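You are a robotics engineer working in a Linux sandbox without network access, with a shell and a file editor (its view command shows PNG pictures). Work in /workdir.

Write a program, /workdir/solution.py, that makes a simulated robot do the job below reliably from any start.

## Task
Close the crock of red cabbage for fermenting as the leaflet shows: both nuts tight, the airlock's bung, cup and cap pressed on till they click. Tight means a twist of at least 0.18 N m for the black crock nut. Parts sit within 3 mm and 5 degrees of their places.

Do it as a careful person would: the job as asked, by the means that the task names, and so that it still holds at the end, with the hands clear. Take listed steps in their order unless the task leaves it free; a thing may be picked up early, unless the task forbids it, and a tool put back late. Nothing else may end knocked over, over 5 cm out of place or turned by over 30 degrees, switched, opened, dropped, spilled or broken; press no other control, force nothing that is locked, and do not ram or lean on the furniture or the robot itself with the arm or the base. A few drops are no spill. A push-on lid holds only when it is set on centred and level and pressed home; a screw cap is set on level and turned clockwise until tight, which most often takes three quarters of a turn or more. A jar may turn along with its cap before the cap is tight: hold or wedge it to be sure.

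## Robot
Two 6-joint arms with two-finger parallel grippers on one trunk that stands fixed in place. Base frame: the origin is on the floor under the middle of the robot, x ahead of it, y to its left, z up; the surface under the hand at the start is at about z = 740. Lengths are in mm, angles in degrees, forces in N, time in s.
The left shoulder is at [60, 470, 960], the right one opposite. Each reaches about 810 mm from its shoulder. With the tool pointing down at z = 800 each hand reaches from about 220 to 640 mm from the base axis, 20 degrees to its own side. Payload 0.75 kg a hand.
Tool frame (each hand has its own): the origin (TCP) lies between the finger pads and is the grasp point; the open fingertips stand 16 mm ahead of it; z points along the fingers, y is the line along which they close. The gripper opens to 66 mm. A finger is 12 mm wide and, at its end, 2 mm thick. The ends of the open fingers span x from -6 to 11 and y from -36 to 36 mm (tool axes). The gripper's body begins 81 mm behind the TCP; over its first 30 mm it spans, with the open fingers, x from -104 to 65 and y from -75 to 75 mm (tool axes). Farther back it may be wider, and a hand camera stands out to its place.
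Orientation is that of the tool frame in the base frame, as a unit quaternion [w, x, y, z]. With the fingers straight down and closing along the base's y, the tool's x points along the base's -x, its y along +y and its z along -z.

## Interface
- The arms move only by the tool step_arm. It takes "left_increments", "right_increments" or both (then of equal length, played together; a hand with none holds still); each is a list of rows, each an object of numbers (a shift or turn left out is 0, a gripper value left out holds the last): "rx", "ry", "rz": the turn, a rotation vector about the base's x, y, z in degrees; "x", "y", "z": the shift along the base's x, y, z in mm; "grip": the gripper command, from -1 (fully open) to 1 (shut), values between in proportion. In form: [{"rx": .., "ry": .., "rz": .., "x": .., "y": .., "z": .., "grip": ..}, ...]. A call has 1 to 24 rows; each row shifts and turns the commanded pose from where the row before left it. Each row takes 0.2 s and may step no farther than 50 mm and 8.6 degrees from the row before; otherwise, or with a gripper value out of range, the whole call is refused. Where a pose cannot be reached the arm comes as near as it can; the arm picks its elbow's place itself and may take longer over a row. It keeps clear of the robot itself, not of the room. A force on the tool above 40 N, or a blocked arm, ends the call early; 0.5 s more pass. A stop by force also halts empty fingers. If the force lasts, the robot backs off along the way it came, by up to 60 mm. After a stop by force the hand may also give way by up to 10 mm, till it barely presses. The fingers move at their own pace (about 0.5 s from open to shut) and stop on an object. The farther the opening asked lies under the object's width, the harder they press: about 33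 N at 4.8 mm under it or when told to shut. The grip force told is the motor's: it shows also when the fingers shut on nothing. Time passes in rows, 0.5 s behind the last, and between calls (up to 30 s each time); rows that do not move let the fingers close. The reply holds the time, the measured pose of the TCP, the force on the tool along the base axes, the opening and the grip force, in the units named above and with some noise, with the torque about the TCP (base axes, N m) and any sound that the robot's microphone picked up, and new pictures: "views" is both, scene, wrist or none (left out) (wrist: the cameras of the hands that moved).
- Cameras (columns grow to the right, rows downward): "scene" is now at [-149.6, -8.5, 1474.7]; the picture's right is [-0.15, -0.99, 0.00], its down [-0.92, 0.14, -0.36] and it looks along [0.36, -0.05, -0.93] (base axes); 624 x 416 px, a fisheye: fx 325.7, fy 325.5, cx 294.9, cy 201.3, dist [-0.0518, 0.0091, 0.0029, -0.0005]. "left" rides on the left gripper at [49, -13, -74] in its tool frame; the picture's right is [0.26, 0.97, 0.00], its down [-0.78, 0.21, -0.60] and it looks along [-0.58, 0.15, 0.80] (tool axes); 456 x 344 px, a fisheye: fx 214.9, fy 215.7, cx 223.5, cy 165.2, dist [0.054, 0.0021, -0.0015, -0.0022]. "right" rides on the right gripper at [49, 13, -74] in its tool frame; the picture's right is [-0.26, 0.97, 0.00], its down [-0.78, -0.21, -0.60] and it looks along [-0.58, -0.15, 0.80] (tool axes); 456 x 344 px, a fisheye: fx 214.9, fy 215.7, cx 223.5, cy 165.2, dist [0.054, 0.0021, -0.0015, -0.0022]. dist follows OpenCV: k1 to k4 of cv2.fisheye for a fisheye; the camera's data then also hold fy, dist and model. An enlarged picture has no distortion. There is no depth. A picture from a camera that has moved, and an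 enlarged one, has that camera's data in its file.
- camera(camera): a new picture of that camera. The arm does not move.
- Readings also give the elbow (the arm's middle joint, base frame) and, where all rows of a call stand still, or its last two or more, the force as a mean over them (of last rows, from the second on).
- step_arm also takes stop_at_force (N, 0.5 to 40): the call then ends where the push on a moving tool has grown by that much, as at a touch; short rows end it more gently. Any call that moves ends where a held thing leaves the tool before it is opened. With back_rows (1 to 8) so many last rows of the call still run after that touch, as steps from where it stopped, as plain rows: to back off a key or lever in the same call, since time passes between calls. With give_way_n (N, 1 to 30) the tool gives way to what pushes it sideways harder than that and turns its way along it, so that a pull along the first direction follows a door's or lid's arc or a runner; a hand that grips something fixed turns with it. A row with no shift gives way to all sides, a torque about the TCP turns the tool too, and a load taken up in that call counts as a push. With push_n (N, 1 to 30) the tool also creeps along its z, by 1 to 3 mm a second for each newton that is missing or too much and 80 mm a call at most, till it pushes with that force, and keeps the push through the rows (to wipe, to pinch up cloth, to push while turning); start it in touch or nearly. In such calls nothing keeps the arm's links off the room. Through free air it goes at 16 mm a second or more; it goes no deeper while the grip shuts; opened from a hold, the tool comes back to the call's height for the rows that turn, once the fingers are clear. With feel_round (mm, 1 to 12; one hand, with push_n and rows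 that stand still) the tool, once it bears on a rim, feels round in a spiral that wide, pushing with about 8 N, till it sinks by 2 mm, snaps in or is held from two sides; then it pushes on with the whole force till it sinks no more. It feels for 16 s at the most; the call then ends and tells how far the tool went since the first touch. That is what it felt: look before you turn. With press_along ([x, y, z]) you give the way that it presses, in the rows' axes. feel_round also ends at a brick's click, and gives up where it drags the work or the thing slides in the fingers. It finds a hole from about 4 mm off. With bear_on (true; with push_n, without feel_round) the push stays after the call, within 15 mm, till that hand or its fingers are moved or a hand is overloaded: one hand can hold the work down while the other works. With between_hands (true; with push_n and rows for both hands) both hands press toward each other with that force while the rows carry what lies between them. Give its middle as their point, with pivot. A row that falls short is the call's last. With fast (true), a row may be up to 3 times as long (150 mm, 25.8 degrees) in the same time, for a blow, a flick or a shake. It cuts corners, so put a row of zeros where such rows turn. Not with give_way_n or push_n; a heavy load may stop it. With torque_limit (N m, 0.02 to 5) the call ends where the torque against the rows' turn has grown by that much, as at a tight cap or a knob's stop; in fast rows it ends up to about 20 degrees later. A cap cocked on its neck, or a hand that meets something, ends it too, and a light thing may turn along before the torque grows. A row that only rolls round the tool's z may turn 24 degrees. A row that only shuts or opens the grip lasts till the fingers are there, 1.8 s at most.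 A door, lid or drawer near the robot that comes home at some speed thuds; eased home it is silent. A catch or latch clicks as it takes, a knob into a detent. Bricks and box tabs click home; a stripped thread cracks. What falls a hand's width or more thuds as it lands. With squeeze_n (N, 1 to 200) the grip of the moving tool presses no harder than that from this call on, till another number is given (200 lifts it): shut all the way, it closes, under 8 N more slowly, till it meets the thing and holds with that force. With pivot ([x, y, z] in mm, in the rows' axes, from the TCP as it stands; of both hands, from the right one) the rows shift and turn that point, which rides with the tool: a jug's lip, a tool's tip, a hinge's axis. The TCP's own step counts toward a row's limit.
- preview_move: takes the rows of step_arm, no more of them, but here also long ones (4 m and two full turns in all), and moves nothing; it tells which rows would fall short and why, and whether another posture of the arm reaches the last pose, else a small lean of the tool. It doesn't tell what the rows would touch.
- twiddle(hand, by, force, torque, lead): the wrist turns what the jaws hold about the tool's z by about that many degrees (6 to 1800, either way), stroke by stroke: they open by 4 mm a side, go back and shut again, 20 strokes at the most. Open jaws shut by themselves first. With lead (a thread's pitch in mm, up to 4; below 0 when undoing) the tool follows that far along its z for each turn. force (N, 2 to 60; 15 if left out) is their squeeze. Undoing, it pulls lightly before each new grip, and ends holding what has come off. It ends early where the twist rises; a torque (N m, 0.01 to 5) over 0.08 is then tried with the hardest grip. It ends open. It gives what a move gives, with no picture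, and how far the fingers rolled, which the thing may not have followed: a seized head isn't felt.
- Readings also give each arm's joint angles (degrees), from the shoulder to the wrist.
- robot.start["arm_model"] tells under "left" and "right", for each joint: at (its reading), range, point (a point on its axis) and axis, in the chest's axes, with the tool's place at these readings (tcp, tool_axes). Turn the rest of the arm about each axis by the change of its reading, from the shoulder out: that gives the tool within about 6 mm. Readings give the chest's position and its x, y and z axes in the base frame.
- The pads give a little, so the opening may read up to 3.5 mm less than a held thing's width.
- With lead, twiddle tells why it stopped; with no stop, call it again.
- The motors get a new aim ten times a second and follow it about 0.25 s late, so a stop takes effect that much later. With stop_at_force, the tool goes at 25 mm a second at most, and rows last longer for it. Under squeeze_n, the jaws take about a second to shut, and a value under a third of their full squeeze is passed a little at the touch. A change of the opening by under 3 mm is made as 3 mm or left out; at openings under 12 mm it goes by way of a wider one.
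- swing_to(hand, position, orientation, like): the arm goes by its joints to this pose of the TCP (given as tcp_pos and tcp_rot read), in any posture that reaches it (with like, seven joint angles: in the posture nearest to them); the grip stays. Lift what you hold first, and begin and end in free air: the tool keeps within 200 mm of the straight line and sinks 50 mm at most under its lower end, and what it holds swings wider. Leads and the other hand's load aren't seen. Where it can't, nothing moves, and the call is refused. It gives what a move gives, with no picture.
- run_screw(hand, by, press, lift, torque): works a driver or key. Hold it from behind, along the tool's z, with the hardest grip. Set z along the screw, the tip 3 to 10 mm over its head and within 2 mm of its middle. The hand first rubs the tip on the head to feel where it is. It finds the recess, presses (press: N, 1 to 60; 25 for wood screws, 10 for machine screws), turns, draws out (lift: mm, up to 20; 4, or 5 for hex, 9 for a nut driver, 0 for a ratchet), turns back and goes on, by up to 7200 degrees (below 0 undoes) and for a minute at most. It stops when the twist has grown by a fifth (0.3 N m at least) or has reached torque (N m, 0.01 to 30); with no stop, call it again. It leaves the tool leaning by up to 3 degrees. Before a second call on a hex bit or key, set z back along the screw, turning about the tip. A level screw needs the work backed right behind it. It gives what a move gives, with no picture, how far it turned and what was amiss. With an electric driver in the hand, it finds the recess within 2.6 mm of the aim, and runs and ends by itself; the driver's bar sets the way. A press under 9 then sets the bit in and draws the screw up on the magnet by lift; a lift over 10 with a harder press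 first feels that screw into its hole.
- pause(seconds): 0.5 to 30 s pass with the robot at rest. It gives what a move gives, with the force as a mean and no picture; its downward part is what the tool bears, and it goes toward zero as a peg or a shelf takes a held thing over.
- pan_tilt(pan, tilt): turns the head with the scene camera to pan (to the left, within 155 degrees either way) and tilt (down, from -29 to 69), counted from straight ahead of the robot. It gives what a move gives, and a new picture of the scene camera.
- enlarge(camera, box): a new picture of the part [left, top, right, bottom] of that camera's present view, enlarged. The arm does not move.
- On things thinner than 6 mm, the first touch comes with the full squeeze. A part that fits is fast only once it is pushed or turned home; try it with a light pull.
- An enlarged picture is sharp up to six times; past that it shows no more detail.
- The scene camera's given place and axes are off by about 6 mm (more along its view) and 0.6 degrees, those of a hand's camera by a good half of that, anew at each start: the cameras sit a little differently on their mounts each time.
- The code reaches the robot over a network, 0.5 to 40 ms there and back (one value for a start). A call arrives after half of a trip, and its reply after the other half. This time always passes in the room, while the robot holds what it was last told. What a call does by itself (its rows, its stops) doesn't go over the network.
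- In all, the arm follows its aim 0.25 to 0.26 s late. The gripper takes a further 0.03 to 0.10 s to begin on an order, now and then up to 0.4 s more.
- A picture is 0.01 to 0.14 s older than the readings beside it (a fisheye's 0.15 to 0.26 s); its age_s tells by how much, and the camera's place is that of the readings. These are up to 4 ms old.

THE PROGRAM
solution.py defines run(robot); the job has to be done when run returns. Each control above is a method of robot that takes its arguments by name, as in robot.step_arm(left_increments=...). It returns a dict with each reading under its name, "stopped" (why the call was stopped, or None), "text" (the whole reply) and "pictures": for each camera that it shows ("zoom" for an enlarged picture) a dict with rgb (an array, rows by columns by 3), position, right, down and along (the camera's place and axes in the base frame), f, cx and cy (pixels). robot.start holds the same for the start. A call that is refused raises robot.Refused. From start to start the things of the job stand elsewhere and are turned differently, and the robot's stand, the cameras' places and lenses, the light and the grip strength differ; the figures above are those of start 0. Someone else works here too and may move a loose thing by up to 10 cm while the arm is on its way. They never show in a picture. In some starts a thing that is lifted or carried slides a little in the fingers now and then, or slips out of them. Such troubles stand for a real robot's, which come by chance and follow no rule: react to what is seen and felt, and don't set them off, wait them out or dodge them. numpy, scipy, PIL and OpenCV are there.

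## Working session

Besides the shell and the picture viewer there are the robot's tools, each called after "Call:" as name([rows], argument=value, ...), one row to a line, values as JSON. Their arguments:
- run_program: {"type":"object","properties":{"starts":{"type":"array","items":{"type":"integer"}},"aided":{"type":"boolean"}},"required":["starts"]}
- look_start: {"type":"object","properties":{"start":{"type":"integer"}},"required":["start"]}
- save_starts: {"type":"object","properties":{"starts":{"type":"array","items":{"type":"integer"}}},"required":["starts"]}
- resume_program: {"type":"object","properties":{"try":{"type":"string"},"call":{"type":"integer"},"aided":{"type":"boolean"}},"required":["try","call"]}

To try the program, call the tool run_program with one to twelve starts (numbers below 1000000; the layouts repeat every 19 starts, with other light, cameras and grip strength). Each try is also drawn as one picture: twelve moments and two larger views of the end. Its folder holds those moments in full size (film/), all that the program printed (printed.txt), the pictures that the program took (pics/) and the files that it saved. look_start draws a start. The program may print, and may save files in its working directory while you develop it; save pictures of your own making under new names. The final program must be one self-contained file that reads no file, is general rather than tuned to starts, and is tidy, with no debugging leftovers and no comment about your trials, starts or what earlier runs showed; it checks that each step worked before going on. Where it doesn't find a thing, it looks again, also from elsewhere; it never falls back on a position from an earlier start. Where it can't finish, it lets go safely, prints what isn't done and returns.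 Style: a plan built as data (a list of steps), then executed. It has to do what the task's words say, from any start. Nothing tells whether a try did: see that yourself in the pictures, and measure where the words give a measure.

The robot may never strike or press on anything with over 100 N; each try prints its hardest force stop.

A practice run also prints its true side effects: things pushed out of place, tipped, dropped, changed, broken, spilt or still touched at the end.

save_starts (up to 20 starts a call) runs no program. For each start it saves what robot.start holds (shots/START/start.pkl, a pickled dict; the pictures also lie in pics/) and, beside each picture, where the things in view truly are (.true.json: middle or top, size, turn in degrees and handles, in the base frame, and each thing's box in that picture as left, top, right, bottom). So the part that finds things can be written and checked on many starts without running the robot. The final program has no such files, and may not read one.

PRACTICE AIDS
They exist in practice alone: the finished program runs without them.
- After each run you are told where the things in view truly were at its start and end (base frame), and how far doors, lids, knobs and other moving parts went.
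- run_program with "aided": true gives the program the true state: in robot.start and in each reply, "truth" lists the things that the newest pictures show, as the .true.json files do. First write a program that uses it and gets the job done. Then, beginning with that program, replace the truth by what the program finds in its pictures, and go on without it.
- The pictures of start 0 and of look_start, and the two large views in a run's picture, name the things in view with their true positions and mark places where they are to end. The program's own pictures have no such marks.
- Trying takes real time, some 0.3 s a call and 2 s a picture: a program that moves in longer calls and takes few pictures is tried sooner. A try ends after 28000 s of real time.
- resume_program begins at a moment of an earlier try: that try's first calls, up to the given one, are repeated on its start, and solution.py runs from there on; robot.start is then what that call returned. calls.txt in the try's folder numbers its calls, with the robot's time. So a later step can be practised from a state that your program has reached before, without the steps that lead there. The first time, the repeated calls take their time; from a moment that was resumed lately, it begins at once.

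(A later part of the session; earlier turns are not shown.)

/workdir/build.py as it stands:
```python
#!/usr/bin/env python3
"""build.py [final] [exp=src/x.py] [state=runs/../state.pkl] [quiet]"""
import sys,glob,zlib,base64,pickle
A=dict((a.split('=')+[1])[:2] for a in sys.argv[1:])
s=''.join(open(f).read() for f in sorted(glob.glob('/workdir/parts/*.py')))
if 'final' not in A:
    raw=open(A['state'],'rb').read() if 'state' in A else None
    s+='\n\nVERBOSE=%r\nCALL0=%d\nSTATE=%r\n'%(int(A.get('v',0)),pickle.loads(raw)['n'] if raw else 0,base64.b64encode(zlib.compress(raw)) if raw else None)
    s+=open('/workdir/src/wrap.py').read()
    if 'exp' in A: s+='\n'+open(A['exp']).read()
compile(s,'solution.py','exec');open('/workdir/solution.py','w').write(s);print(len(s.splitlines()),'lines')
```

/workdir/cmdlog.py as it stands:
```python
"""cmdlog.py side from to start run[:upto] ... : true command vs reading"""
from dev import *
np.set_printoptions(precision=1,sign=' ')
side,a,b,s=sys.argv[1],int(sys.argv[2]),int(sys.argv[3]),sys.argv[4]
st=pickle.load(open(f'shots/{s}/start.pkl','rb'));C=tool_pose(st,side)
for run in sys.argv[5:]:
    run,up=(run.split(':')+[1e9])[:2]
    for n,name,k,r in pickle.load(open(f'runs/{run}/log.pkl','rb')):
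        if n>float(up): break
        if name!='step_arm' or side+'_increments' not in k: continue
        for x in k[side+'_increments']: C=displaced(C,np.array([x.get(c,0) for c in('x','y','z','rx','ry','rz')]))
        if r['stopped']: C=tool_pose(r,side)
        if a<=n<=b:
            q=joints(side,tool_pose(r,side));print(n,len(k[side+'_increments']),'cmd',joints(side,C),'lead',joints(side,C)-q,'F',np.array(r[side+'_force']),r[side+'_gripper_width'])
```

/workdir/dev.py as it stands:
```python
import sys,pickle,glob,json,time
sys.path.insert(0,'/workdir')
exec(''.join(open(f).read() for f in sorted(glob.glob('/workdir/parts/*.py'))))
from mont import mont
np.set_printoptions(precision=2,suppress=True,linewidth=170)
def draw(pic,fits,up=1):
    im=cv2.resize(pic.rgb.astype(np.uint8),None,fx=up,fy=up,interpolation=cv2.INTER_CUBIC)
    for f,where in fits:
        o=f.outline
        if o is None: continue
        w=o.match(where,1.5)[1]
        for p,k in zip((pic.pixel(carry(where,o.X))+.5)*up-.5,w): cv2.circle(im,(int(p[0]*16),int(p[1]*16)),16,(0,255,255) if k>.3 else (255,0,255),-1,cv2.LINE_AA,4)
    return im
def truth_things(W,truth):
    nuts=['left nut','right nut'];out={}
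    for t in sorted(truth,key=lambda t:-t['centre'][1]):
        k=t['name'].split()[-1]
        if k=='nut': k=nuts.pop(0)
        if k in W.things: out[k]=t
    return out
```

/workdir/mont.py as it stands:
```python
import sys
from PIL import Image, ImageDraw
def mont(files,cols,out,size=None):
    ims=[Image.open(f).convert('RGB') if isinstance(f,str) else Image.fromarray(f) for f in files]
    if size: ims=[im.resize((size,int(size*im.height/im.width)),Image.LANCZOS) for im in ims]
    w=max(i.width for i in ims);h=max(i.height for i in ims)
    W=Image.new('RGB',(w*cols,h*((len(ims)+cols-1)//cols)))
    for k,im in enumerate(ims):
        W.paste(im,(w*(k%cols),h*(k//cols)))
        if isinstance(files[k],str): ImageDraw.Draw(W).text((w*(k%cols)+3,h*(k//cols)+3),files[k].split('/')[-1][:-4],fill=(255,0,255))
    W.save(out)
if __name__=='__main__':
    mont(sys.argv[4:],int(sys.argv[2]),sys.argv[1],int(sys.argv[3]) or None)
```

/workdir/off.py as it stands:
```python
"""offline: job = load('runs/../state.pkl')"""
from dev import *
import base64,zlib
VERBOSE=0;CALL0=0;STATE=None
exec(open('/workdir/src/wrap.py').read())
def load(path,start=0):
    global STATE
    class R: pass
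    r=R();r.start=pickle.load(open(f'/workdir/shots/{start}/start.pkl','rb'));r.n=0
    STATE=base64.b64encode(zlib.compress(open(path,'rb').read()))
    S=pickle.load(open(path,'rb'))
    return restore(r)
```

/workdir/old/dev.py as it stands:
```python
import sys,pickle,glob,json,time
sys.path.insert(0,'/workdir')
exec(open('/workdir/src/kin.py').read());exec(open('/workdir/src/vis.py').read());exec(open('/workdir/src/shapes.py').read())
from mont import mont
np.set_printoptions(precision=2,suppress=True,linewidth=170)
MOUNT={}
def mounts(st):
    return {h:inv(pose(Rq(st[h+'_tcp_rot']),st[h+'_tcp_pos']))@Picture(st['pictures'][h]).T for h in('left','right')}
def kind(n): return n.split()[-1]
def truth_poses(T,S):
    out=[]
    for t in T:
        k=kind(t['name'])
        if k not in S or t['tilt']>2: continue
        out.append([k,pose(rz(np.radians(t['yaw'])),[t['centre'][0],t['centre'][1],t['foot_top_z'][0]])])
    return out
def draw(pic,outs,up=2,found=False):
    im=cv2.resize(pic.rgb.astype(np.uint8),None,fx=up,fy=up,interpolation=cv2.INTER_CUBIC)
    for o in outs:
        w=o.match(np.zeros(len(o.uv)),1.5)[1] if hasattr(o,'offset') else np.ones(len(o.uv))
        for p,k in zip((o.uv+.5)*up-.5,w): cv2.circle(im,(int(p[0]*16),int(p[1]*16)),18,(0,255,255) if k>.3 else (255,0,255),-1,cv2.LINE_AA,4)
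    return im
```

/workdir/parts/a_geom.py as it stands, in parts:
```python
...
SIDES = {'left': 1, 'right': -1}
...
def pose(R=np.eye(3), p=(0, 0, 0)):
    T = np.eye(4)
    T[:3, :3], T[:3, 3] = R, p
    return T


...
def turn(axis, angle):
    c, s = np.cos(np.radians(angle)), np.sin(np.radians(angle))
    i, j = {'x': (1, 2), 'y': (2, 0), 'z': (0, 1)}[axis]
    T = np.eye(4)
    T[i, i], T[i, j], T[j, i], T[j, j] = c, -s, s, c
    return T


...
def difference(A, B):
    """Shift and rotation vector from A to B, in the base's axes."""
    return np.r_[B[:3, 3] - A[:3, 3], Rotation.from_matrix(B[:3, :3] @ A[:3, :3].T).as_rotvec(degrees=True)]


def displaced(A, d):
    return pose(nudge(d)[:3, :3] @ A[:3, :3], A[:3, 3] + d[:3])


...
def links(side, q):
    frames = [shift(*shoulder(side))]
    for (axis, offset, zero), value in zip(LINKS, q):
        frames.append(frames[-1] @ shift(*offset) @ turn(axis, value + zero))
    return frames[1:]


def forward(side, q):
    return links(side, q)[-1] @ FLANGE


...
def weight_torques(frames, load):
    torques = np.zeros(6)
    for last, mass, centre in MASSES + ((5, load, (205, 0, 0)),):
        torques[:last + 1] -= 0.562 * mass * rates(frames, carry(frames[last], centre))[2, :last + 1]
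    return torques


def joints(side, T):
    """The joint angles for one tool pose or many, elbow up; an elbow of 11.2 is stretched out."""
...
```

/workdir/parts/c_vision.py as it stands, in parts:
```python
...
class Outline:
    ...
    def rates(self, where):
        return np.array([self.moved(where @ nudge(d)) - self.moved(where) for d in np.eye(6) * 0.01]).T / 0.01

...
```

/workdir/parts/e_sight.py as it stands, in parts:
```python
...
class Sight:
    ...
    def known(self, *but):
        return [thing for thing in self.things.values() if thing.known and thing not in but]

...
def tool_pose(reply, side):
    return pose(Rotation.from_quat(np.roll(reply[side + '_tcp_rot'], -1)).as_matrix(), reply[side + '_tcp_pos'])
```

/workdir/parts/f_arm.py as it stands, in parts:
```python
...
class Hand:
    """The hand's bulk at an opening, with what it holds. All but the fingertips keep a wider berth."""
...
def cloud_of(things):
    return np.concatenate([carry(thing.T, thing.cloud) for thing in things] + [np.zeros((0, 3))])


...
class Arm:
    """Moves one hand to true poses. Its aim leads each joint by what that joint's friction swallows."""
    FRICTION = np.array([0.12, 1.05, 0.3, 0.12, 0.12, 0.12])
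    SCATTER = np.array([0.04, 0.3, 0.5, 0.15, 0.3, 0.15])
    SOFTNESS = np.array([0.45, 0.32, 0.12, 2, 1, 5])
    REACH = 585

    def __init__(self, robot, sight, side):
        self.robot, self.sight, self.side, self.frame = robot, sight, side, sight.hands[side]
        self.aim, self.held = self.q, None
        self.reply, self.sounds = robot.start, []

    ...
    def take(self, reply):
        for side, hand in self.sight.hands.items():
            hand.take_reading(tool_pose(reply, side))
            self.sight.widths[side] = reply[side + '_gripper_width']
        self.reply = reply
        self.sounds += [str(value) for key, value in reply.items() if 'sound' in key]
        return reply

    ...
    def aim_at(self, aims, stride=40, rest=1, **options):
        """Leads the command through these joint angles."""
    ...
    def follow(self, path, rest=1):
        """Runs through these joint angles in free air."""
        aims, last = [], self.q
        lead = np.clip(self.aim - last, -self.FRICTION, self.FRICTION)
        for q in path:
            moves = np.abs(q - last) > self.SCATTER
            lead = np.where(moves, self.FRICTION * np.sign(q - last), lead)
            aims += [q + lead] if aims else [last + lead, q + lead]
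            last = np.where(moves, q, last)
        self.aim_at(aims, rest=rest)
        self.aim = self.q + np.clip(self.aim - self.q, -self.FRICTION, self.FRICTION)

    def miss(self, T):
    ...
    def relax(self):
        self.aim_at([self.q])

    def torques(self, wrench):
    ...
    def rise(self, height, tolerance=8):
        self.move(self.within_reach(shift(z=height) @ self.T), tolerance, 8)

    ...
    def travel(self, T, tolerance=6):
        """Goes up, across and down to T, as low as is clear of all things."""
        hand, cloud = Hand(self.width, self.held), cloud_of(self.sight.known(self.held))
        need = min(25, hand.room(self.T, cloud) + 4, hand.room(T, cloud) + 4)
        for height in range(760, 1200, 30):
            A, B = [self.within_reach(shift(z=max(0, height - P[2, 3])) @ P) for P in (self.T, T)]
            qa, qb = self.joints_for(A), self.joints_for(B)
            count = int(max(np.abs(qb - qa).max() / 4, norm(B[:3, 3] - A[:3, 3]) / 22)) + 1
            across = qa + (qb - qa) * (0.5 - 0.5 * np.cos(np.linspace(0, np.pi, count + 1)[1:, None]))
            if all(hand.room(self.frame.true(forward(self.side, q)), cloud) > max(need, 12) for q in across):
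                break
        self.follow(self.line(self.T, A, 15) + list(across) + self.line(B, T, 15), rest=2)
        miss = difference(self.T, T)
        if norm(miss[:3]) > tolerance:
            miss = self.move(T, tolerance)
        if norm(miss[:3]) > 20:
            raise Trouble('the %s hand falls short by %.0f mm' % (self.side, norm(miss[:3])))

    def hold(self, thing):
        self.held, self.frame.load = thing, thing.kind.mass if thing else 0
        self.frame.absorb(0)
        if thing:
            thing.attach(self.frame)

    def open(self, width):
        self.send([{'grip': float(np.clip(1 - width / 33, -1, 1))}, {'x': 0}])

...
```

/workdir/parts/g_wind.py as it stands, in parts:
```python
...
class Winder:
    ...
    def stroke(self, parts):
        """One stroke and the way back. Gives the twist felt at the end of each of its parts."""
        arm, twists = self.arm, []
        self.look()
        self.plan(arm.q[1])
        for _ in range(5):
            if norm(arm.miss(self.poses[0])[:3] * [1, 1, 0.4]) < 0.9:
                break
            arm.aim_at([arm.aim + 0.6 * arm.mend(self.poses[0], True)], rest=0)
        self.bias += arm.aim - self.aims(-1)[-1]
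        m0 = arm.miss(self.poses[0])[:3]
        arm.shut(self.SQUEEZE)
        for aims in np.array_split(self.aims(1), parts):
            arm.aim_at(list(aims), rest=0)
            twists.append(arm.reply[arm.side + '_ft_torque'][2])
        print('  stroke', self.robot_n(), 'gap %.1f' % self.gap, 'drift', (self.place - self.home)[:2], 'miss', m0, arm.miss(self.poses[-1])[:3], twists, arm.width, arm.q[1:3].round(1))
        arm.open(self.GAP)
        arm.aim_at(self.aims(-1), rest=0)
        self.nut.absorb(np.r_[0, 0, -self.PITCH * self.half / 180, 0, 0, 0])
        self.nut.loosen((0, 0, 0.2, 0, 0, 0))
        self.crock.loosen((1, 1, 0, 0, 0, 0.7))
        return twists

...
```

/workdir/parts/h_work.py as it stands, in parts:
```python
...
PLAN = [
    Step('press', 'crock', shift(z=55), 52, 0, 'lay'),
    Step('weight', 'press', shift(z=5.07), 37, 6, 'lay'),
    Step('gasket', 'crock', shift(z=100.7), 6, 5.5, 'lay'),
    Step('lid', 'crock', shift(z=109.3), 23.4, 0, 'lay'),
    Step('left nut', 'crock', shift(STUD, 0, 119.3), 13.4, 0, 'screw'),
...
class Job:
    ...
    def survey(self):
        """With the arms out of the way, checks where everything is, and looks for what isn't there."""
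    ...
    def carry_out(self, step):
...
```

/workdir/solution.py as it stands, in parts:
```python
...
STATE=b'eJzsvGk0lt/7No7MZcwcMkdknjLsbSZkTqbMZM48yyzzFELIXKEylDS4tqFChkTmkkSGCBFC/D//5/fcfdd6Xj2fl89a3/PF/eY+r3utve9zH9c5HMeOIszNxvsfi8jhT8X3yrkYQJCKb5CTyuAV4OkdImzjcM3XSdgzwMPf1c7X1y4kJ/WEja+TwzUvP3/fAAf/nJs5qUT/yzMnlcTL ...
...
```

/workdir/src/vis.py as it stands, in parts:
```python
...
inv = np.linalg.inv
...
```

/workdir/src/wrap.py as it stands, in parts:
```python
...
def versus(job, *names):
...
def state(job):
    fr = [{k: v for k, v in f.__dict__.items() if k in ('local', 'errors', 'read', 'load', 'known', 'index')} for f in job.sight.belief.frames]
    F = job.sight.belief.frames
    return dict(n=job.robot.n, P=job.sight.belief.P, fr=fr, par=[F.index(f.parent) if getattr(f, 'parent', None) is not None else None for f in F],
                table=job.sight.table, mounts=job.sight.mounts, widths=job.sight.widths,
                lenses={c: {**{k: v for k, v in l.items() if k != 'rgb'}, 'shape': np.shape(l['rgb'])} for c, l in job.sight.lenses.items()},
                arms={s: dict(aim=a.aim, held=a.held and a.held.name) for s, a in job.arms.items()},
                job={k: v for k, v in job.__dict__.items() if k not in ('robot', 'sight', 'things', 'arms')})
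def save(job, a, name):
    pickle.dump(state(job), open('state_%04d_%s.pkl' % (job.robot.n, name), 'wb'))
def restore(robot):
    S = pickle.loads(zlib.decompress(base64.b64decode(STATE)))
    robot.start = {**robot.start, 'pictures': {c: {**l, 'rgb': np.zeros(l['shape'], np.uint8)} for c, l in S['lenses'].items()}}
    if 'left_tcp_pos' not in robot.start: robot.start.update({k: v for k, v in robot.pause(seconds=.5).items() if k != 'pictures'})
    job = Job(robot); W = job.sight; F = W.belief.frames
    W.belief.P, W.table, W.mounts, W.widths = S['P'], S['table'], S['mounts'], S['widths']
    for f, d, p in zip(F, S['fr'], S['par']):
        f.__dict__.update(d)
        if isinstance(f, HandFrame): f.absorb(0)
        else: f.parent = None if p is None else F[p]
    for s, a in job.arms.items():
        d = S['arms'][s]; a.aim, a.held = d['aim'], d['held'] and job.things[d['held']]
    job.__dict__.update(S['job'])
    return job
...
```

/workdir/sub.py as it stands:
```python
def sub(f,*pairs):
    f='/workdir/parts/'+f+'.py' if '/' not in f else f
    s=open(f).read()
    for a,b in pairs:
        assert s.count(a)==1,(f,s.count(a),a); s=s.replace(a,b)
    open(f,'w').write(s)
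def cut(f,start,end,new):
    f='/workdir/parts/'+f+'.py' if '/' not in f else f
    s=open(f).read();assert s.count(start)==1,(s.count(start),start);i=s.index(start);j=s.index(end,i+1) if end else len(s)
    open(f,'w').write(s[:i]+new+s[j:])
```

```bash
cd /workdir && sed -i "s/C=tool_pose(st,side)/C=pose(turn('y',180)[:3,:3],st[side+'_tcp_pos'])/; s/print(n,len(k\[side+'_increments'\]),'cmd',joints(side,C),'lead',joints(side,C)-q,/print(n,len(k[side+'_increments']),'q',q,'lead',joints(side,C)-q,'d',difference(tool_pose(r,side),C),/" cmdlog.py && python3 cmdlog.py right 1 598 3 019_start3:370 023_start3:629 024_start3 | awk '$2>3 || NR%6==0' | cut -c1-200 | head -70
```

```text
2 22 q [ -7.4 -35.  118.6   2.3  86.1  -7.7] lead [ 0.2 -1.1  1.6 -0.4 -1.4  0.5] d [-2.3 -0.4 -4.7 -0.4 -0.8 -0.3] F [ 5.4  0.   5.1] 65.9
39 24 q [56.9 13.9 84.8 -4.6 68.3 18.2] lead [ 0.5  0.3 -0.3 -0.7 -0.7  0.9] d [ 0.6  4.7  0.1  0.4 -0.8 -0.2] F [-4.9 -8.6 -2.9] 65.9
42 16 q [ 56.6  27.3  75.6   7.7  56.5 -23.2] lead [ 0.   0.   0.2 -0.1 -1.7 -0.3] d [ 3.   3.3  0.1  1.  -1.   0.1] F [-6.3 -9.8 -1. ] 65.9
44 24 q [ 67.2  43.2  50.8 -12.1  83.5  56.3] lead [ 0.3  0.2 -0.3 -0.2 -0.1  0.8] d [-0.9  2.3  0.3  0.4 -0.3 -0.4] F [ -6.2 -16.9  -3.5] 65.9
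47 18 q [ 49.1  48.6  40.3  -1.  104.6   8.1] lead [ 0.  -0.3  0.7 -0.2 -0.9  0.2] d [ 1.   0.4 -0.9  0.2 -0.5 -0.1] F [-12.7 -14.8  -3.3] 65.9
49 24 q [ -4.6 -33.6 119.   -1.4  87.3  -5.5] lead [ 0.1 -1.2  2.1 -0.6 -1.8  0.1] d [-2.8 -1.4 -6.9 -0.6 -0.8  0. ] F [ 6.7  0.3  4.8] 65.9
50 4 q [ -5.  -34.  119.5  -1.5  87.2  -6. ] lead [ 0.2 -1.4  2.1 -0.5 -1.8  0.4] d [-2.8 -0.7 -6.  -0.5 -1.  -0.2] F [ 6.3  1.1  4.9] 65.9
72 2 q [ -5.1 -34.4 119.9  -1.5  87.   -5.9] lead [ 0.3 -0.9  1.7 -0.5 -1.5  0.4] d [-1.5 -0.6 -5.3 -0.6 -0.8 -0.1] F [-0.2 -0.5 -0.9] 65.9
282 24 q [ 45.   34.7  81.2 -48.8  66.3  92.2] lead [ 0.4  0.8 -0.9 -1.  -0.2  1.1] d [ 3.   5.8 -0.8  0.2 -1.2  0.2] F [-7.6 -7.4  0.5] 60.1
283 11 q [ 49.6  46.6  78.4 -56.2  60.3 106.9] lead [ 0.4  0.9 -0.5 -0.8  0.1  1.3] d [-0.3  2.8 -4.6 -0.  -0.7 -0.1] F [ 0.4  0.   3.4] 60.1
284 4 q [ 49.6  46.6  78.6 -56.4  59.8 107. ] lead [ 0.6 -1.2 -0.9 -1.   0.7  1.5] d [ 3.1  8.1 18.2  1.5 -2.5 -0.4] F [-0.5 -1.2 -4. ] 60.1
285 4 q [ 49.9  46.   77.9 -56.7  60.6 107.4] lead [ 0.5 -1.8 -0.8 -0.8  0.6  1.1] d [ 3.4  8.3 22.8  1.9 -2.6 -0.2] F [ 0.6 -0.1 -5.8] 60.1
287 3 q [ 50.1  46.   77.5 -56.7  60.9 107.4] lead [ 0.4 -1.7 -0.6 -0.5  0.2  1.3] d [ 2.7  8.1 20.6  2.3 -2.3 -0.3] F [-0.4 -2.9 -4.1] 60.1
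288 7 q [ 50.1  48.3  77.9 -57.9  58.8 110.6] lead [ 0.2  0.7 -0.4 -0.7  0.   1.3] d [ 0.5  1.9 -3.4  0.2 -0.7 -0.3] F [-2.8 -1.9  3.4] 60.1
294 1 q [ 49.9  48.9  77.8 -57.8  58.6 109.9] lead [ 0.2  0.8 -0.4 -0.7  0.4  1.3] d [ 0.2  0.2 -3.8 -0.2 -0.7 -0.6] F [-2.  -0.7  3.1] 60.1
301 1 q [ 50.   51.8  77.4 -59.5  56.6 112.8] lead [ 0.1  0.4 -0.5 -1.   0.3  1.8] d [ 2.2  1.4  0.5  0.5 -1.3 -0.7] F [-6.6 -6.1  4.2] 60.1
305 4 q [ 50.   51.8  77.4 -59.6  57.1 112.8] lead [ 0.1  0.4 -0.5 -0.4  0.5  1.1] d [ 0.8  0.8  0.1  0.2 -0.8 -0.7] F [-3.5 -3.8  2.1] 45.2
306 8 q [ 50.   47.4  78.1 -57.   59.2 108.4] lead [ 0.2 -2.4  0.  -0.5  0.7  1. ] d [ 3.1  4.  24.3  1.8 -2.2 -0.6] F [ 5.1  5.8 -7.2] 45.2
308 24 q [ 50.   37.3  62.2 -27.   63.7  51.4] lead [ 0.5 -0.6  0.4 -0.7 -0.9  1. ] d [-1.1  4.2  5.5  0.9 -1.2  0.1] F [ -9.4 -12.1  -2.4] 45.2
309 20 q [ 50.   45.8  52.2  12.5  42.4 -17.9] lead [ 0.4 -1.5  3.  -0.6 -2.9  0.5] d [-3.   0.   1.7  0.8 -1.1 -0.5] F [ 2.4  3.   3.3] 45.2
315 5 q [ 50.5  43.6  58.   10.7  37.3 -18.6] lead [ 0.7 -4.   2.4 -1.  -2.9  1.1] d [-4.   2.6 35.5  3.1 -3.  -0.4] F [ 9.1 11.5 -3.2] 45.2
317 6 q [ 50.5  43.   61.   12.2  33.9 -20.3] lead [ 0.6 -0.8  2.1 -0.7 -2.8  1. ] d [-3.7  2.2  0.5  0.9 -1.  -0.4] F [ 2.2  3.4  2. ] 45.2
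322 1 q [ 50.6  43.1  61.1  12.   33.8 -20.1] lead [ 0.5 -1.   2.  -0.4 -3.   0.7] d [-2.4  2.3  3.5  1.4 -1.2 -0.5] F [-4.8 -5.3  0.3] 45.2
328 1 q [ 50.4  43.6  62.   13.7  31.8 -21.7] lead [ 0.3 -0.9  1.9 -1.1 -2.7  1. ] d [ 0.3 -0.6  1.9  0.7 -1.4 -0.7] F [ 1.1  2.2  1.4] 45.2
338 1 q [ 50.5  44.2  63.1  13.5  30.1 -21.6] lead [ 0.5 -0.8  1.6 -0.3 -2.6  0.6] d [-2.3  2.5  3.   1.2 -1.1 -0.4] F [-2.7 -4.5  1.5] 45.2
344 1 q [ 50.5  44.6  63.4  14.1  29.3 -22.4] lead [ 0.5 -0.9  1.5 -1.  -2.3  1.1] d [-1.6  1.7  4.8  0.9 -1.3 -0.5] F [-4.9 -6.1 -0.5] 45.2
350 1 q [ 50.5  45.5  64.5  15.3  27.4 -23.5] lead [ 0.4 -0.5  1.5 -0.4 -2.5  0.5] d [-1.4  1.6  0.5  0.9 -1.1 -0.4] F [ 2.7  2.9  2.6] 45.2
356 1 q [ 50.5  46.5  65.1  17.9  25.4 -26.2] lead [ 0.2 -0.   1.8 -1.3 -2.6  1. ] d [ 0.  -2.5 -7.6 -0.1 -1.  -0.7] F [-3.1 -2.8  8.4] 45.2
363 6 q [ 50.6  44.4  66.   17.3  26.5 -25.4] lead [ 0.5 -3.   0.8 -1.6 -2.   1.9] d [ 1.   4.4 33.7  2.8 -2.7 -0.8] F [-0.4 -0.6 -4.9] 52.3
365 8 q [ 50.6  42.   62.6  12.9  32.3 -20.9] lead [ 0.5 -3.2  1.  -0.8 -2.1  1.2] d [-0.8  3.6 34.4  3.1 -2.6 -0.6] F [-0.6 -1.1 -6.6] 52.3
367 24 q [  1.6 -26.4 108.3   0.3  84.1  -7.1] lead [ 0.5 -2.6  2.9 -1.1 -1.4  0.9] d [-9.3 -1.6 -4.4 -0.8 -1.1 -0.5] F [ 6.5  1.4  4.7] 52.3
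368 9 q [ -4.3 -35.2 114.6  -1.4  90.2  -5.4] lead [ 0.8 -2.1  2.4 -0.9 -1.1  1. ] d [-6.9 -0.  -5.7 -0.8 -0.8 -0.4] F [ 6.1 -0.8  4.6] 52.3
369 5 q [ -5.3 -34.5 120.   -1.4  87.4  -6. ] lead [ 0.6 -0.8  2.2 -0.8 -1.6  0.8] d [-2.8 -0.5 -9.1 -0.7 -0.1 -0.2] F [ 0.  -0.2  4.5] 52.3
577 24 q [ 43.3  21.   86.7   5.1  58.6 -19.8] lead [ 0.7 -0.2  0.7 -0.3 -2.3  0.4] d [-0.2  6.3 -0.2  1.  -1.5  0.2] F [-7.2 -7.7 -1.2] 43.3
578 15 q [ 65.5  46.9  69.9   8.9  45.8 -27.2] lead [ 0.8 -0.3  0.7 -0.8 -2.3  1.1] d [-2.9  6.1  2.   1.5 -1.2 -0.2] F [ -3.9 -10.6   3.6] 43.3
579 4 q [ 65.6  47.   67.4   8.4  47.1 -26.7] lead [ 0.7 -2.5  1.3 -0.8 -2.2  1.1] d [-1.6  7.  20.4  2.7 -1.7 -0.3] F [-3.8 -6.1 -3.8] 43.3
581 3 q [ 65.5  47.   67.1   8.9  46.9 -27.3] lead [ 0.5 -2.5  1.9 -0.9 -2.7  1.1] d [ 0.2  4.8 17.8  2.7 -1.8 -0.6] F [ 3.8  8.5 -1.4] 43.3
582 7 q [ 65.5  49.4  68.5   9.3  43.1 -27.9] lead [ 0.4 -0.4  1.8 -0.6 -2.3  0.8] d [-2.3 -0.9 -3.7  0.6 -0.7 -0.4] F [ 2.1  2.7  3.9] 43.3
588 1 q [ 65.4  50.9  69.3   9.7  40.6 -28.6] lead [ 0.5 -0.   1.1 -0.5 -2.   1. ] d [-2.5  1.2 -3.7  0.6 -0.6 -0.5] F [ 1.6  3.2  1.8] 43.3
595 4 q [ 65.4  51.7  69.8  10.5  38.4 -29.5] lead [ 0.7 -0.2  0.6 -0.9 -1.5  1.2] d [-3.4  3.3  0.3  0.7 -0.8 -0.2] F [ 2.8  2.4  5.5] 28.9
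596 8 q [ 65.4  47.5  69.8   9.8  43.2 -28.5] lead [ 0.6 -3.   1.2 -1.4 -2.1  1.8] d [ 1.3  8.  26.2  3.1 -2.2 -0.7] F [ 1.5  6.5 -5.2] 28.9
598 21 q [ 44.4  44.4  48.7  10.   68.5 -33.2] lead [ 0.  -1.8  3.1 -0.2 -3.1 -0. ] d [ 0.8 -1.   2.9  1.  -1.4 -0.5] F [-13.  -12.4  -3.7] 28.9
```

```bash
cd /workdir && cat > tmp/t.py <<'EOF'
from dev import *
np.set_printoptions(precision=2,sign=' ')
def series(side,s,runs):
    st=pickle.load(open(f'shots/{s}/start.pkl','rb'));C=pose(turn('y',180)[:3,:3],st[side+'_tcp_pos']);out=[]
    for run,up in runs:
        for n,name,k,r in pickle.load(open(f'runs/{run}/log.pkl','rb')):
            if n>up: break
            if name!='step_arm' or side+'_increments' not in k: continue
            for x in k[side+'_increments']: C=displaced(C,np.array([x.get(c,0) for c in('x','y','z','rx','ry','rz')]))
            if r['stopped']: C=tool_pose(r,side);print('stop',n)
            if len(k[side+'_increments'])>=7: out.append((n,C,tool_pose(r,side)))
    return out
def fit(side,S):
    A,b=[],[]
    for n,C,T in S:
        q=joints(side,T);F=links(side,q);J=rates(F,T[:3,3]);tau=weight_torques(F,0)
        d=difference(T,C)
        lead=np.linalg.solve(J,d)
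        Ji=np.linalg.inv(J)
        M=np.c_[Ji[:,3:]@T[:3,:3],Ji[:,:3],np.diag(tau)[:,1:5]]
        w=1/np.array([.15,1,.4,.2,.3,.2])
        A.append(M*w[:,None]);b.append(lead*w)
    A,b=np.concatenate(A),np.concatenate(b)
    x=np.linalg.solve(A.T@A+np.diag([.01]*3+[.003]*3+[.1]*4),A.T@b);print(side,S[0][0],S[-1][0],len(S),'tool rot',x[:3],'pos',x[3:6],'sag/Nm',x[6:],'rms',(A@x-b).reshape(-1,6).std(0))
for s,runs in ((3,[('019_start3',370),('023_start3',629),('024_start3',2000)]),(7,[('019_start7',400)])):
  for side in SIDES:
    S=series(side,s,runs)
    for a,b in ((0,69),(71,370),(370,650),(650,2000)):
        P=[x for x in S if a<x[0]<=b]
        if len(P)>3: fit(side,P)
EOF
PYTHONPATH=. python3 tmp/t.py
```

```text
Traceback (most recent call last):
  File "/workdir/tmp/t.py", line 1, in <module>
    from dev import *
  File "/workdir/dev.py", line 3, in <module>
    exec(''.join(open(f).read() for f in sorted(glob.glob('/workdir/parts/*.py'))))
    ~~~~^^^^^^^^^^^^^^^^^^^^^^^^^^^^^^^^^^^^^^^^^^^^^^^^^^^^^^^^^^^^^^^^^^^^^^^^^^^
  File "<string>", line 9, in <module>
ModuleNotFoundError: No module named 'cv2'
```

```bash
cd /workdir && echo $PYTHONPATH && cat > py <<'EOF'
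#!/bin/bash
PYTHONPATH=$PYTHONPATH:/workdir exec python3 "$@"
EOF
chmod +x py && ./py tmp/t.py
```

```text
stop 70
left 1 68 10 tool rot [-0.36  0.63 -0.07] pos [-2.01  0.24 -6.99] sag/Nm [-0.01 -0.23 -1.41 -1.45] rms [ 1.08  0.52  1.11  0.79  0.9   0.88]
left 73 278 20 tool rot [-0.93  0.58  0.16] pos [-1.42  1.85 -8.71] sag/Nm [-0.18 -0.19 -0.87  1.14] rms [ 1.03  1.11  1.01  1.07  0.72  1.71]
left 373 573 35 tool rot [-0.88  0.6   0.21] pos [-0.72  2.03 -6.42] sag/Nm [-0.23 -0.06 -1.71 -0.87] rms [ 1.22  0.95  1.12  1.7   1.19  2.62]
right 2 49 6 tool rot [ 0.32  0.05  0.06] pos [-0.49 -0.03 -6.75] sag/Nm [-0.03 -0.12 -0.56 -0.56] rms [ 1.3   0.48  1.78  0.72  1.25  1.73]
right 282 368 9 tool rot [ 0.58 -0.1   0.06] pos [-2.59  0.28 -9.21] sag/Nm [-0.18 -0.03 -0.7  -0.2 ] rms [ 0.53  1.32  1.65  1.19  1.05  1.19]
right 577 649 6 tool rot [ 0.43  0.57 -0.01] pos [-6.06 -4.85 -4.22] sag/Nm [-0.07 -0.3  -1.43 -2.82] rms [ 1.48  1.31  0.95  1.28  0.7   1.46]
right 652 873 50 tool rot [ 0.87 -0.81  0.24] pos [-1.77 -2.32 -8.68] sag/Nm [-0.21 -0.31 -0.18  4.36] rms [ 1.2   0.59  1.52  0.94  1.09  1.2 ]
left 1 66 9 tool rot [-0.43  0.32  0.05] pos [-1.29 -0.85 -9.45] sag/Nm [-0.04 -0.13 -0.58 -0.58] rms [ 1.15  0.44  0.84  0.62  0.51  1.16]
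left 75 300 20 tool rot [-0.45  0.52 -0.07] pos [-0.73  0.88 -8.65] sag/Nm [-0.17 -0.07 -1.03 -0.84] rms [ 1.53  1.3   1.56  1.09  1.13  1.61]
right 2 53 6 tool rot [ 0.36  0.7   0.06] pos [-0.64 -0.63 -8.02] sag/Nm [-0.01 -0.21 -2.94 -1.89] rms [ 1.29  0.51  1.53  0.57  0.82  1.76]
right 308 329 6 tool rot [ 0.08  0.15 -0.09] pos [ 2.12  1.54 -6.79] sag/Nm [-0.11 -0.04  0.15 -0.67] rms [ 0.41  0.95  0.65  1.28  1.11  0.95]
```

```bash
cd /workdir && cat > src/x5.py <<'EOF'
def experiment(robot):
    job=restore(robot);arm=job.arms['right']
    arm.open(42);arm.hold(None);arm.rise(60)
    r=robot.preview_move(right_increments=[{'x':0}]);print(r)
    r=robot.preview_move(right_increments=[{'x':400}]);print(r)
    def roll(tag):
        print(tag,'aim',arm.aim,'q',arm.q);a=arm.aim.copy()
        for d in (50,100,50,0,-50,0):
            arm.aim_at(list(np.linspace(arm.aim,a+[0,0,0,0,0,d],9)[1:]));print(d,arm.q-arm.aim)
    roll('as is')
    T=forward('right',arm.q)
    arm.take(robot.swing_to(hand='right',position=T[:3,3].tolist(),orientation=np.roll(Rotation.from_matrix(T[:3,:3]).as_quat(),1).tolist()))
    arm.aim=joints('right',T)
    roll('after swing_to')
    T=forward('right',arm.q)
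    arm.take(robot.swing_to(hand='right',position=T[:3,3].tolist(),orientation=np.roll(Rotation.from_matrix(T[:3,:3]).as_quat(),1).tolist()))
    arm.aim=joints('right',T)
    roll('after swing_to 2')
EOF
python3 build.py exp=src/x5.py state=runs/023_start3/state_0629_screw.pkl v=0
```

```text
1594 lines
```

Call:
resume_program(try="023_start3", call=629, aided=true)

```text
start 3: the program ran to its end; ended at 798 s after 24 calls; force stops 0; side effects: none; picture: runs/025_start3/film.png
truly, at the start (base frame, mm): red cabbage crock middle [475.0, 70.0, 806.0], turned -90.0 degrees; cabbage press middle [298.0, 314.0, 761.0], turned -91.0 degrees; crock weight middle [321.0, 197.0, 752.0], turned -70.0 degrees; crock gasket middle [502.0, 302.0, 744.0], turned 51.0 degrees; crock lid middle [513.0, -156.0, 754.0], turned 2.0 degrees; airlock float middle [362.0, -68.0, 759.0], turned 119.0 degrees; black crock nut middle [286.0, 86.0, 749.0], turned -68.0 degrees; black crock nut middle [357.0, 27.0, 749.0], turned -15.0 degrees; airlock bung middle [345.0, 99.0, 752.0], turned -121.0 degrees; airlock cup middle [282.0, -151.0, 760.0], turned 141.0 degrees; airlock cap middle [316.0, -211.0, 750.0], turned -20.0 degrees; airlock holder middle [297.0, -58.0, 750.0], turned -82.0 degrees; fermenting crock leaflet middle [677.0, 80.0, 943.0], turned -90.0 degrees
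truly, at the end (base frame, mm): red cabbage crock middle [476.0, 76.0, 806.0], turned -91.0 degrees; crock gasket middle [476.0, 76.0, 844.0], turned -7.0 degrees; crock lid middle [476.0, 75.0, 863.0], turned 89.0 degrees; airlock float middle [362.0, -68.0, 759.0], turned 119.0 degrees; black crock nut middle [475.0, -19.0, 874.0], turned -96.0 degrees; black crock nut middle [478.0, 171.0, 869.0], turned -61.0 degrees; airlock bung middle [345.0, 99.0, 752.0], turned -121.0 degrees; airlock cup middle [282.0, -151.0, 760.0], turned 141.0 degrees; airlock cap middle [316.0, -211.0, 750.0], turned -20.0 degrees; fermenting crock leaflet middle [685.0, 88.0, 943.0], turned -87.0 degrees; airlock holder middle [297.0, -58.0, 750.0], turned -82.0 degrees; light switch rocker middle [784.0, -150.0, 1193.0], turned to 7.0 degrees (shut -7.0, open 7.0)
truly, parts that move: light switch rocker turns from -7 (shut) to 7 (open) degrees: 7 at the start, 7 to 7 on the way, 7 at the end
89.0, 'tilt': 0, 'foot_top_z': [849.0, 877.0]}, {'name': 'airlock float', 'centre': [362.0, -68.0, 759.0], 'size': [22.0, 22.0, 38.0], 'yaw': 119.0, 'tilt': 0, 'foot_top_z': [740.0, 778.0]}, {'name': 'black crock nut', 'centre': [475.0, -19.0, 874.0], 'size': [30.0, 30.0, 18.0], 'yaw': -96.0, 'tilt': 0, 'foot_top_z': [865.0, 883.0]}, {'name': 'black crock nut', 'centre': [478.0, 171.0, 869.0], 'size': [30.0, 30.0, 18.0], 'yaw': -61.0, 'tilt': 0, 'foot_top_z': [860.0, 878.0]}, {'name': 'airlock bung', 'centre': [345.0, 99.0, 752.0], 'size': [34.0, 34.0, 24.0], 'yaw': -121.0, 'tilt': 0, 'foot_top_z': [740.0, 764.0]}, {'name': 'airlock cup', 'centre': [282.0, -151.0, 760.0], 'size': [44.0, 44.0, 62.0], 'yaw': 141.0, 'tilt': 85, 'foot_top_z': [731.0, 788.0]}, {'name': 'airlock cap', 'centre': [316.0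, -211.0, 750.0], 'size': [46.0, 46.0, 21.0], 'yaw': -20.0, 'tilt': 0, 'foot_top_z': [740.0, 761.0]}, {'name': 'fermenting crock leaflet', 'centre': [685.0, 88.0, 943.0], 'size': [420.0, 193.0, 265.0], 'yaw': -87.0, 'tilt': 0, 'foot_top_z': [810.0, 1075.0]}, {'name': 'airlock holder', 'centre': [297.0, -58.0, 750.0], 'size': [48.0, 48.0, 21.0], 'yaw': -82.0, 'tilt': 0, 'foot_top_z': [740.0, 761.0]}, {'name': 'light switch rocker', 'centre': [784.0, -150.0, 1193.0], 'handles': [[784.0, -150.0, 1173.0]], 'moves': 'turns', 'axis': [0.0, -1.0, 0.0], 'pivot': [785.0, -150.0, 1193.0], 'now': 7.0, 'shut_open': [-7.0, 7.0]}], 'pictures': {}}
as is aim [ 44.15  42.77  47.21  10.09  71.1  -33.9 ] q [ 44.04  43.82  46.91  10.21  71.22 -34.02]
50 [ 0.57  0.83 -2.64 -2.97  1.98  1.74]
100 [ 0.72  3.1  -9.72 -3.69  8.25  2.27]
50 [ 0.72  1.7  -2.87 -3.24  2.17  2.52]
0 [-0.05  0.77 -0.73 -0.19 -0.26  0.45]
-50 [-0.91  0.96 -2.5   2.5   2.06 -1.02]
0 [-0.35  0.6  -0.59 -0.04 -0.16 -0.18]
after swing_to aim [ 43.8   43.37  46.62  10.05  70.95 -34.08] q [ 43.84  43.64  46.71   9.94  70.94 -33.99]
50 [ 0.09  0.57  0.5  -0.16  0.   -0.22]
100 [ 0.07  0.92 -0.13 -0.11  0.65 -0.06]
50 [0.06 0.9  0.46 0.03 0.17 0.44]
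0 [ 0.04  0.94 -0.01 -0.16  0.13  0.14]
-50 [ 0.01  0.94  0.59 -0.09 -0.27 -0.02]
0 [ 0.03  1.    0.41 -0.06  0.03 -0.27]
after swing_to 2 aim [ 43.83  44.37  47.03   9.99  70.98 -34.36] q [ 43.8   44.58  47.29  10.05  70.86 -34.45]
50 [-0.    0.6   0.28 -0.05  0.14 -0.3 ]
100 [ 0.    0.74  0.32 -0.11 -0.02 -0.14]
50 [-0.    0.73  0.63  0.06  0.17  0.26]
0 [ 0.02  0.88  0.31 -0.28  0.3   0.47]
-50 [ 0.02  0.87  0.08 -0.22  0.42  0.16]
0 [ 0.01  0.94  0.2  -0.08  0.05 -0.24]
```

```bash
cd /workdir && cat > tmp/ed.py <<'EOF'
from sub import *
sub('f_arm',('''    """Moves one hand to true poses. Its aim leads each joint by what that joint's friction swallows."""''',
'''    """Moves one hand to true poses. The aim (the command, as joint angles) allows for droop and friction."""'''),
('''        self.aim, self.held = self.q, None
''','''        self.aim, self.droop, self.held = self.q, np.array([0, 0.5, 0.2, 0, 0, 0]), None
'''),
('''        lead = np.clip(self.aim - last, -self.FRICTION, self.FRICTION)
''','''        lead = np.clip(self.aim + self.droop - last, -self.FRICTION, self.FRICTION)
'''),
('''        self.aim_at(aims, rest=rest)
        self.aim = self.q + np.clip(self.aim - self.q, -self.FRICTION, self.FRICTION)
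''','''        self.aim_at(list(aims - self.droop), rest=rest)
        lead = self.aim + self.droop - self.q
        self.droop -= lead - np.clip(lead, -self.FRICTION, self.FRICTION)

    def anchor(self):
        """Makes sure that the robot's command is the aim: an error in it would swing round with every roll."""
        T = forward(self.side, self.aim)
        self.take(self.robot.swing_to(hand=self.side, position=T[:3, 3].tolist(),
                                      orientation=np.roll(Rotation.from_matrix(T[:3, :3]).as_quat(), 1).tolist(),
                                      like=list(self.reply[self.side + '_joint angles'])))
'''),
('''        self.aim_at([self.q])
''','''        self.aim_at([self.q - self.droop])
'''),
('''        hand, cloud = Hand(self.width, self.held), cloud_of(self.sight.known(self.held))
''','''        self.anchor()
        hand, cloud = Hand(self.width, self.held), cloud_of(self.sight.known(self.held))
'''))
sub('g_wind',("arm.q[1:3].round(1))","arm.q[1:3].round(1), (arm.q - arm.aim)[1:3])"))
sub('/workdir/build.py',("""    raw=open(A['state'],'rb').read() if 'state' in A else None
""","""    raw=pickle.dumps([pickle.load(open(f,'rb')) for f in A['state'].split(',')]) if 'state' in A else None
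"""),("pickle.loads(raw)['n'] if raw else 0","0"))
sub('/workdir/src/wrap.py',("""    S = pickle.loads(zlib.decompress(base64.b64decode(STATE)))
    robot.start = {**robot.start, 'pictures': {c: {**l, 'rgb': np.zeros(l['shape'], np.uint8)} for c, l in S['lenses'].items()}}
    if 'left_tcp_pos' not in robot.start: robot.start.update({k: v for k, v in robot.pause(seconds=.5).items() if k != 'pictures'})
""","""    SS = pickle.loads(zlib.decompress(base64.b64decode(STATE)))
    if 'left_tcp_pos' not in robot.start: robot.start = {k: v for k, v in robot.pause(seconds=.5).items() if k != 'pictures'}
    S = min(SS, key=lambda S: sum(norm(S['fr'][i]['read'][:3, 3] - robot.start[s + '_tcp_pos']) for i, s in ((0, 'left'), (2, 'right'))))
    robot.n += S['n']
    robot.start = {**robot.start, 'pictures': {c: {**l, 'rgb': np.zeros(l['shape'], np.uint8)} for c, l in S['lenses'].items()}}
"""),
("dict(aim=a.aim,","dict(aim=a.aim, droop=a.droop,"),
("d['held'] and job.things[d['held']]\n","d['held'] and job.things[d['held']]; a.droop = d.get('droop', a.droop)\n"))
sub('/workdir/off.py',("open(path,'rb').read()","pickle.dumps([pickle.load(open(path,'rb'))])"))
EOF
./py tmp/ed.py
cat > src/x4.py <<'EOF'
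def experiment(robot):
    job=restore(robot)
    for step in PLAN[4:6]: job.carry_out(step)
    job.survey();versus(job,'left nut','right nut','lid','crock');save(job,0,'end')
EOF
python3 build.py exp=src/x4.py state=runs/019_start3/state_0370_end.pkl,runs/019_start7/state_0388_end.pkl v=0; grep -o "preview.*" runs/025_start3/printed.txt | cut -c1-300; grep -o "'text': '[^']*'" runs/025_start3/printed.txt | cut -c1-500
```

```text
1591 lines
preview_move] every row is in reach
preview_move] right hand would fall short: row 1 (row 1: the arm is stretched; short by 360.0 mm and 0.0 degrees; no clear posture reaches the last pose from here)
'text': 'every row is in reach'
'text': 'right hand would fall short: row 1 (row 1: the arm is stretched; short by 360.0 mm and 0.0 degrees; no clear posture reaches the last pose from here)'
```

Call:
resume_program(try="019_start3", call=370, aided=true)

```text
start 3: the program ran to its end; ended at 1076 s after 491 calls; force stops 0; side effects: none; picture: runs/026_start3/film.png
truly, at the start (base frame, mm): red cabbage crock middle [475.0, 70.0, 806.0], turned -90.0 degrees; cabbage press middle [298.0, 314.0, 761.0], turned -91.0 degrees; crock weight middle [321.0, 197.0, 752.0], turned -70.0 degrees; crock gasket middle [502.0, 302.0, 744.0], turned 51.0 degrees; crock lid middle [513.0, -156.0, 754.0], turned 2.0 degrees; airlock float middle [362.0, -68.0, 759.0], turned 119.0 degrees; black crock nut middle [286.0, 86.0, 749.0], turned -68.0 degrees; black crock nut middle [357.0, 27.0, 749.0], turned -15.0 degrees; airlock bung middle [345.0, 99.0, 752.0], turned -121.0 degrees; airlock cup middle [282.0, -151.0, 760.0], turned 141.0 degrees; airlock cap middle [316.0, -211.0, 750.0], turned -20.0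 degrees; airlock holder middle [297.0, -58.0, 750.0], turned -82.0 degrees; fermenting crock leaflet middle [677.0, 80.0, 943.0], turned -90.0 degrees
truly, at the end (base frame, mm): red cabbage crock middle [475.0, 68.0, 806.0], turned -89.0 degrees; crock gasket middle [475.0, 69.0, 844.0], turned -5.0 degrees; crock lid middle [475.0, 69.0, 863.0], turned 91.0 degrees; airlock float middle [362.0, -68.0, 759.0], turned 119.0 degrees; black crock nut middle [477.0, -27.0, 869.0], turned -162.0 degrees; black crock nut middle [474.0, 163.0, 869.0], turned 56.0 degrees; airlock bung middle [345.0, 99.0, 752.0], turned -121.0 degrees; airlock cup middle [282.0, -151.0, 760.0], turned 141.0 degrees; airlock cap middle [316.0, -211.0, 750.0], turned -20.0 degrees
truly, parts that move: light switch rocker turns from -7 (shut) to 7 (open) degrees: 7 at the start, 7 to 7 on the way, 7 at the end
 4.3 drift [-2.75 -1.51] miss [-1.62 -0.54 -3.04] [-0.81  1.02 -3.34] [0.11] 29.2 [46.9 52.8] [1.46 0.34]
  stroke 725 gap 4.2 drift [-1.89 -1.51] miss [0.26 0.59 0.39] [ 1.54  1.72 -0.08] [0.09] 28.5 [46.8 53.3] [ 1.44 -0.08]
  stroke 735 gap 3.9 drift [-2.39 -2.01] miss [-0.7   1.05 -0.49] [ 0.03  1.45 -0.97] [-0.03] 28.9 [46.8 53.4] [1.39 0.6 ]
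  stroke 745 gap 3.6 drift [-2.06 -2.24] miss [0.63 0.67 0.22] [0.13 1.5  0.22] [-0.05] 28.9 [46.9 53.3] [1.54 0.56]
  stroke 753 gap 3.3 drift [-0.43 -2.23] miss [ 0.32  0.44 -0.45] [-0.76  1.43 -0.38] [-0.05] 28.5 [47.2 52.6] [1.82 0.  ]
  stroke 763 gap 3.5 drift [ 0.65 -1.93] miss [ 0.32  0.74 -1.  ] [ 0.3  -0.09 -4.03] [-0.02] 29.2 [47.  52.4] [1.59 0.55]
  stroke 773 gap 3.3 drift [ 0.35 -1.68] miss [-0.32  1.35  0.53] [ 0.35  1.55 -0.62] [0.02] 28.9 [46.8 53.5] [1.41 0.83]
  stroke 783 gap 2.9 drift [ 0.6  -1.69] miss [0.84 1.15 1.64] [1.7  2.13 0.79] [-0.05] 28.5 [46.7 53.7] [1.34 1.18]
  stroke 793 gap 2.6 drift [-0.48 -2.15] miss [-1.62  0.51 -0.04] [0.21 1.38 0.22] [0.09] 28.9 [47.  53.3] [1.58 0.58]
  stroke 800 gap 2.5 drift [-0.67 -2.32] miss [ 0.18 -0.61  0.57] [0.53 1.8  0.24] [0.1] 28.5 [47.2 52.7] [1.8  0.27]
  stroke 807 gap 2.2 drift [-1.34 -2.57] miss [ 0.13  0.15 -0.57] [ 0.15  1.89 -0.3 ] [-0.04] 28.9 [46.9 53.3] [1.46 0.86]
  stroke 814 gap 1.9 drift [-1.69 -2.6 ] miss [-0.25  0.38 -0.41] [-1.25  1.74 -0.88] [-0.07] 29.2 [47.1 52.7] [1.7  0.33]
  stroke 823 gap 1.8 drift [ 0.21 -2.33] miss [ 0.51 -0.65 -0.25] [-1.03  0.84 -2.71] [0.09] 28.5 [47.1 52.3] [1.7 0.3]
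  stroke 830 gap 1.6 drift [-0.33 -2.92] miss [-0.55  0.23 -0.39] [ 0.96  1.66 -0.23] [0.09] 28.9 [47.1 52.7] [1.71 0.02]
  stroke 835 gap 1.4 drift [-0.5  -2.84] miss [-0.4   0.1   1.34] [2.3  2.63 0.46] [0.03] 28.9 [46.8 53.4] [1.39 0.63]
  stroke 845 gap 1.3 drift [-1.65 -3.6 ] miss [1.2  2.03 2.32] [ 2.85 -0.11 -1.75] [-0.04] 28.5 [47.  52.7] [1.57 0.54]
  stroke 854 gap 1.2 drift [-2.08 -3.34] miss [0.05 0.66 0.21] [-0.23  1.49 -0.18] [-0.02] 28.9 [47.2 52.5] [ 1.79 -0.18]
>> 857 survey 
   vs truth: crock [5, 3, 1] t0/0; gasket [6, 2, 3] t1/0; lid [4, 2, 0] t0/0; float [6, 1, 0] t0/0; nut [4, 2, 1] t0/0; nut [3, 3, 0] t1/0; bung [4, 2, 0] t0/0; cup [5, 1, -1] t81/85; cap [5, 0, 1] t0/0
   vs truth: crock [5, 3, 1] t0/0 @[475.0, 68.0, 806.0] [740.0, 873.0]; lid [4, 2, 0] t0/0 @[475.0, 69.0, 863.0] [849.0, 877.0]; nut [4, 2, 1] t0/0 @[477.0, -27.0, 869.0] [860.0, 878.0]; nut [3, 3, 0] t1/0 @[474.0, 163.0, 869.0] [860.0, 878.0]
```

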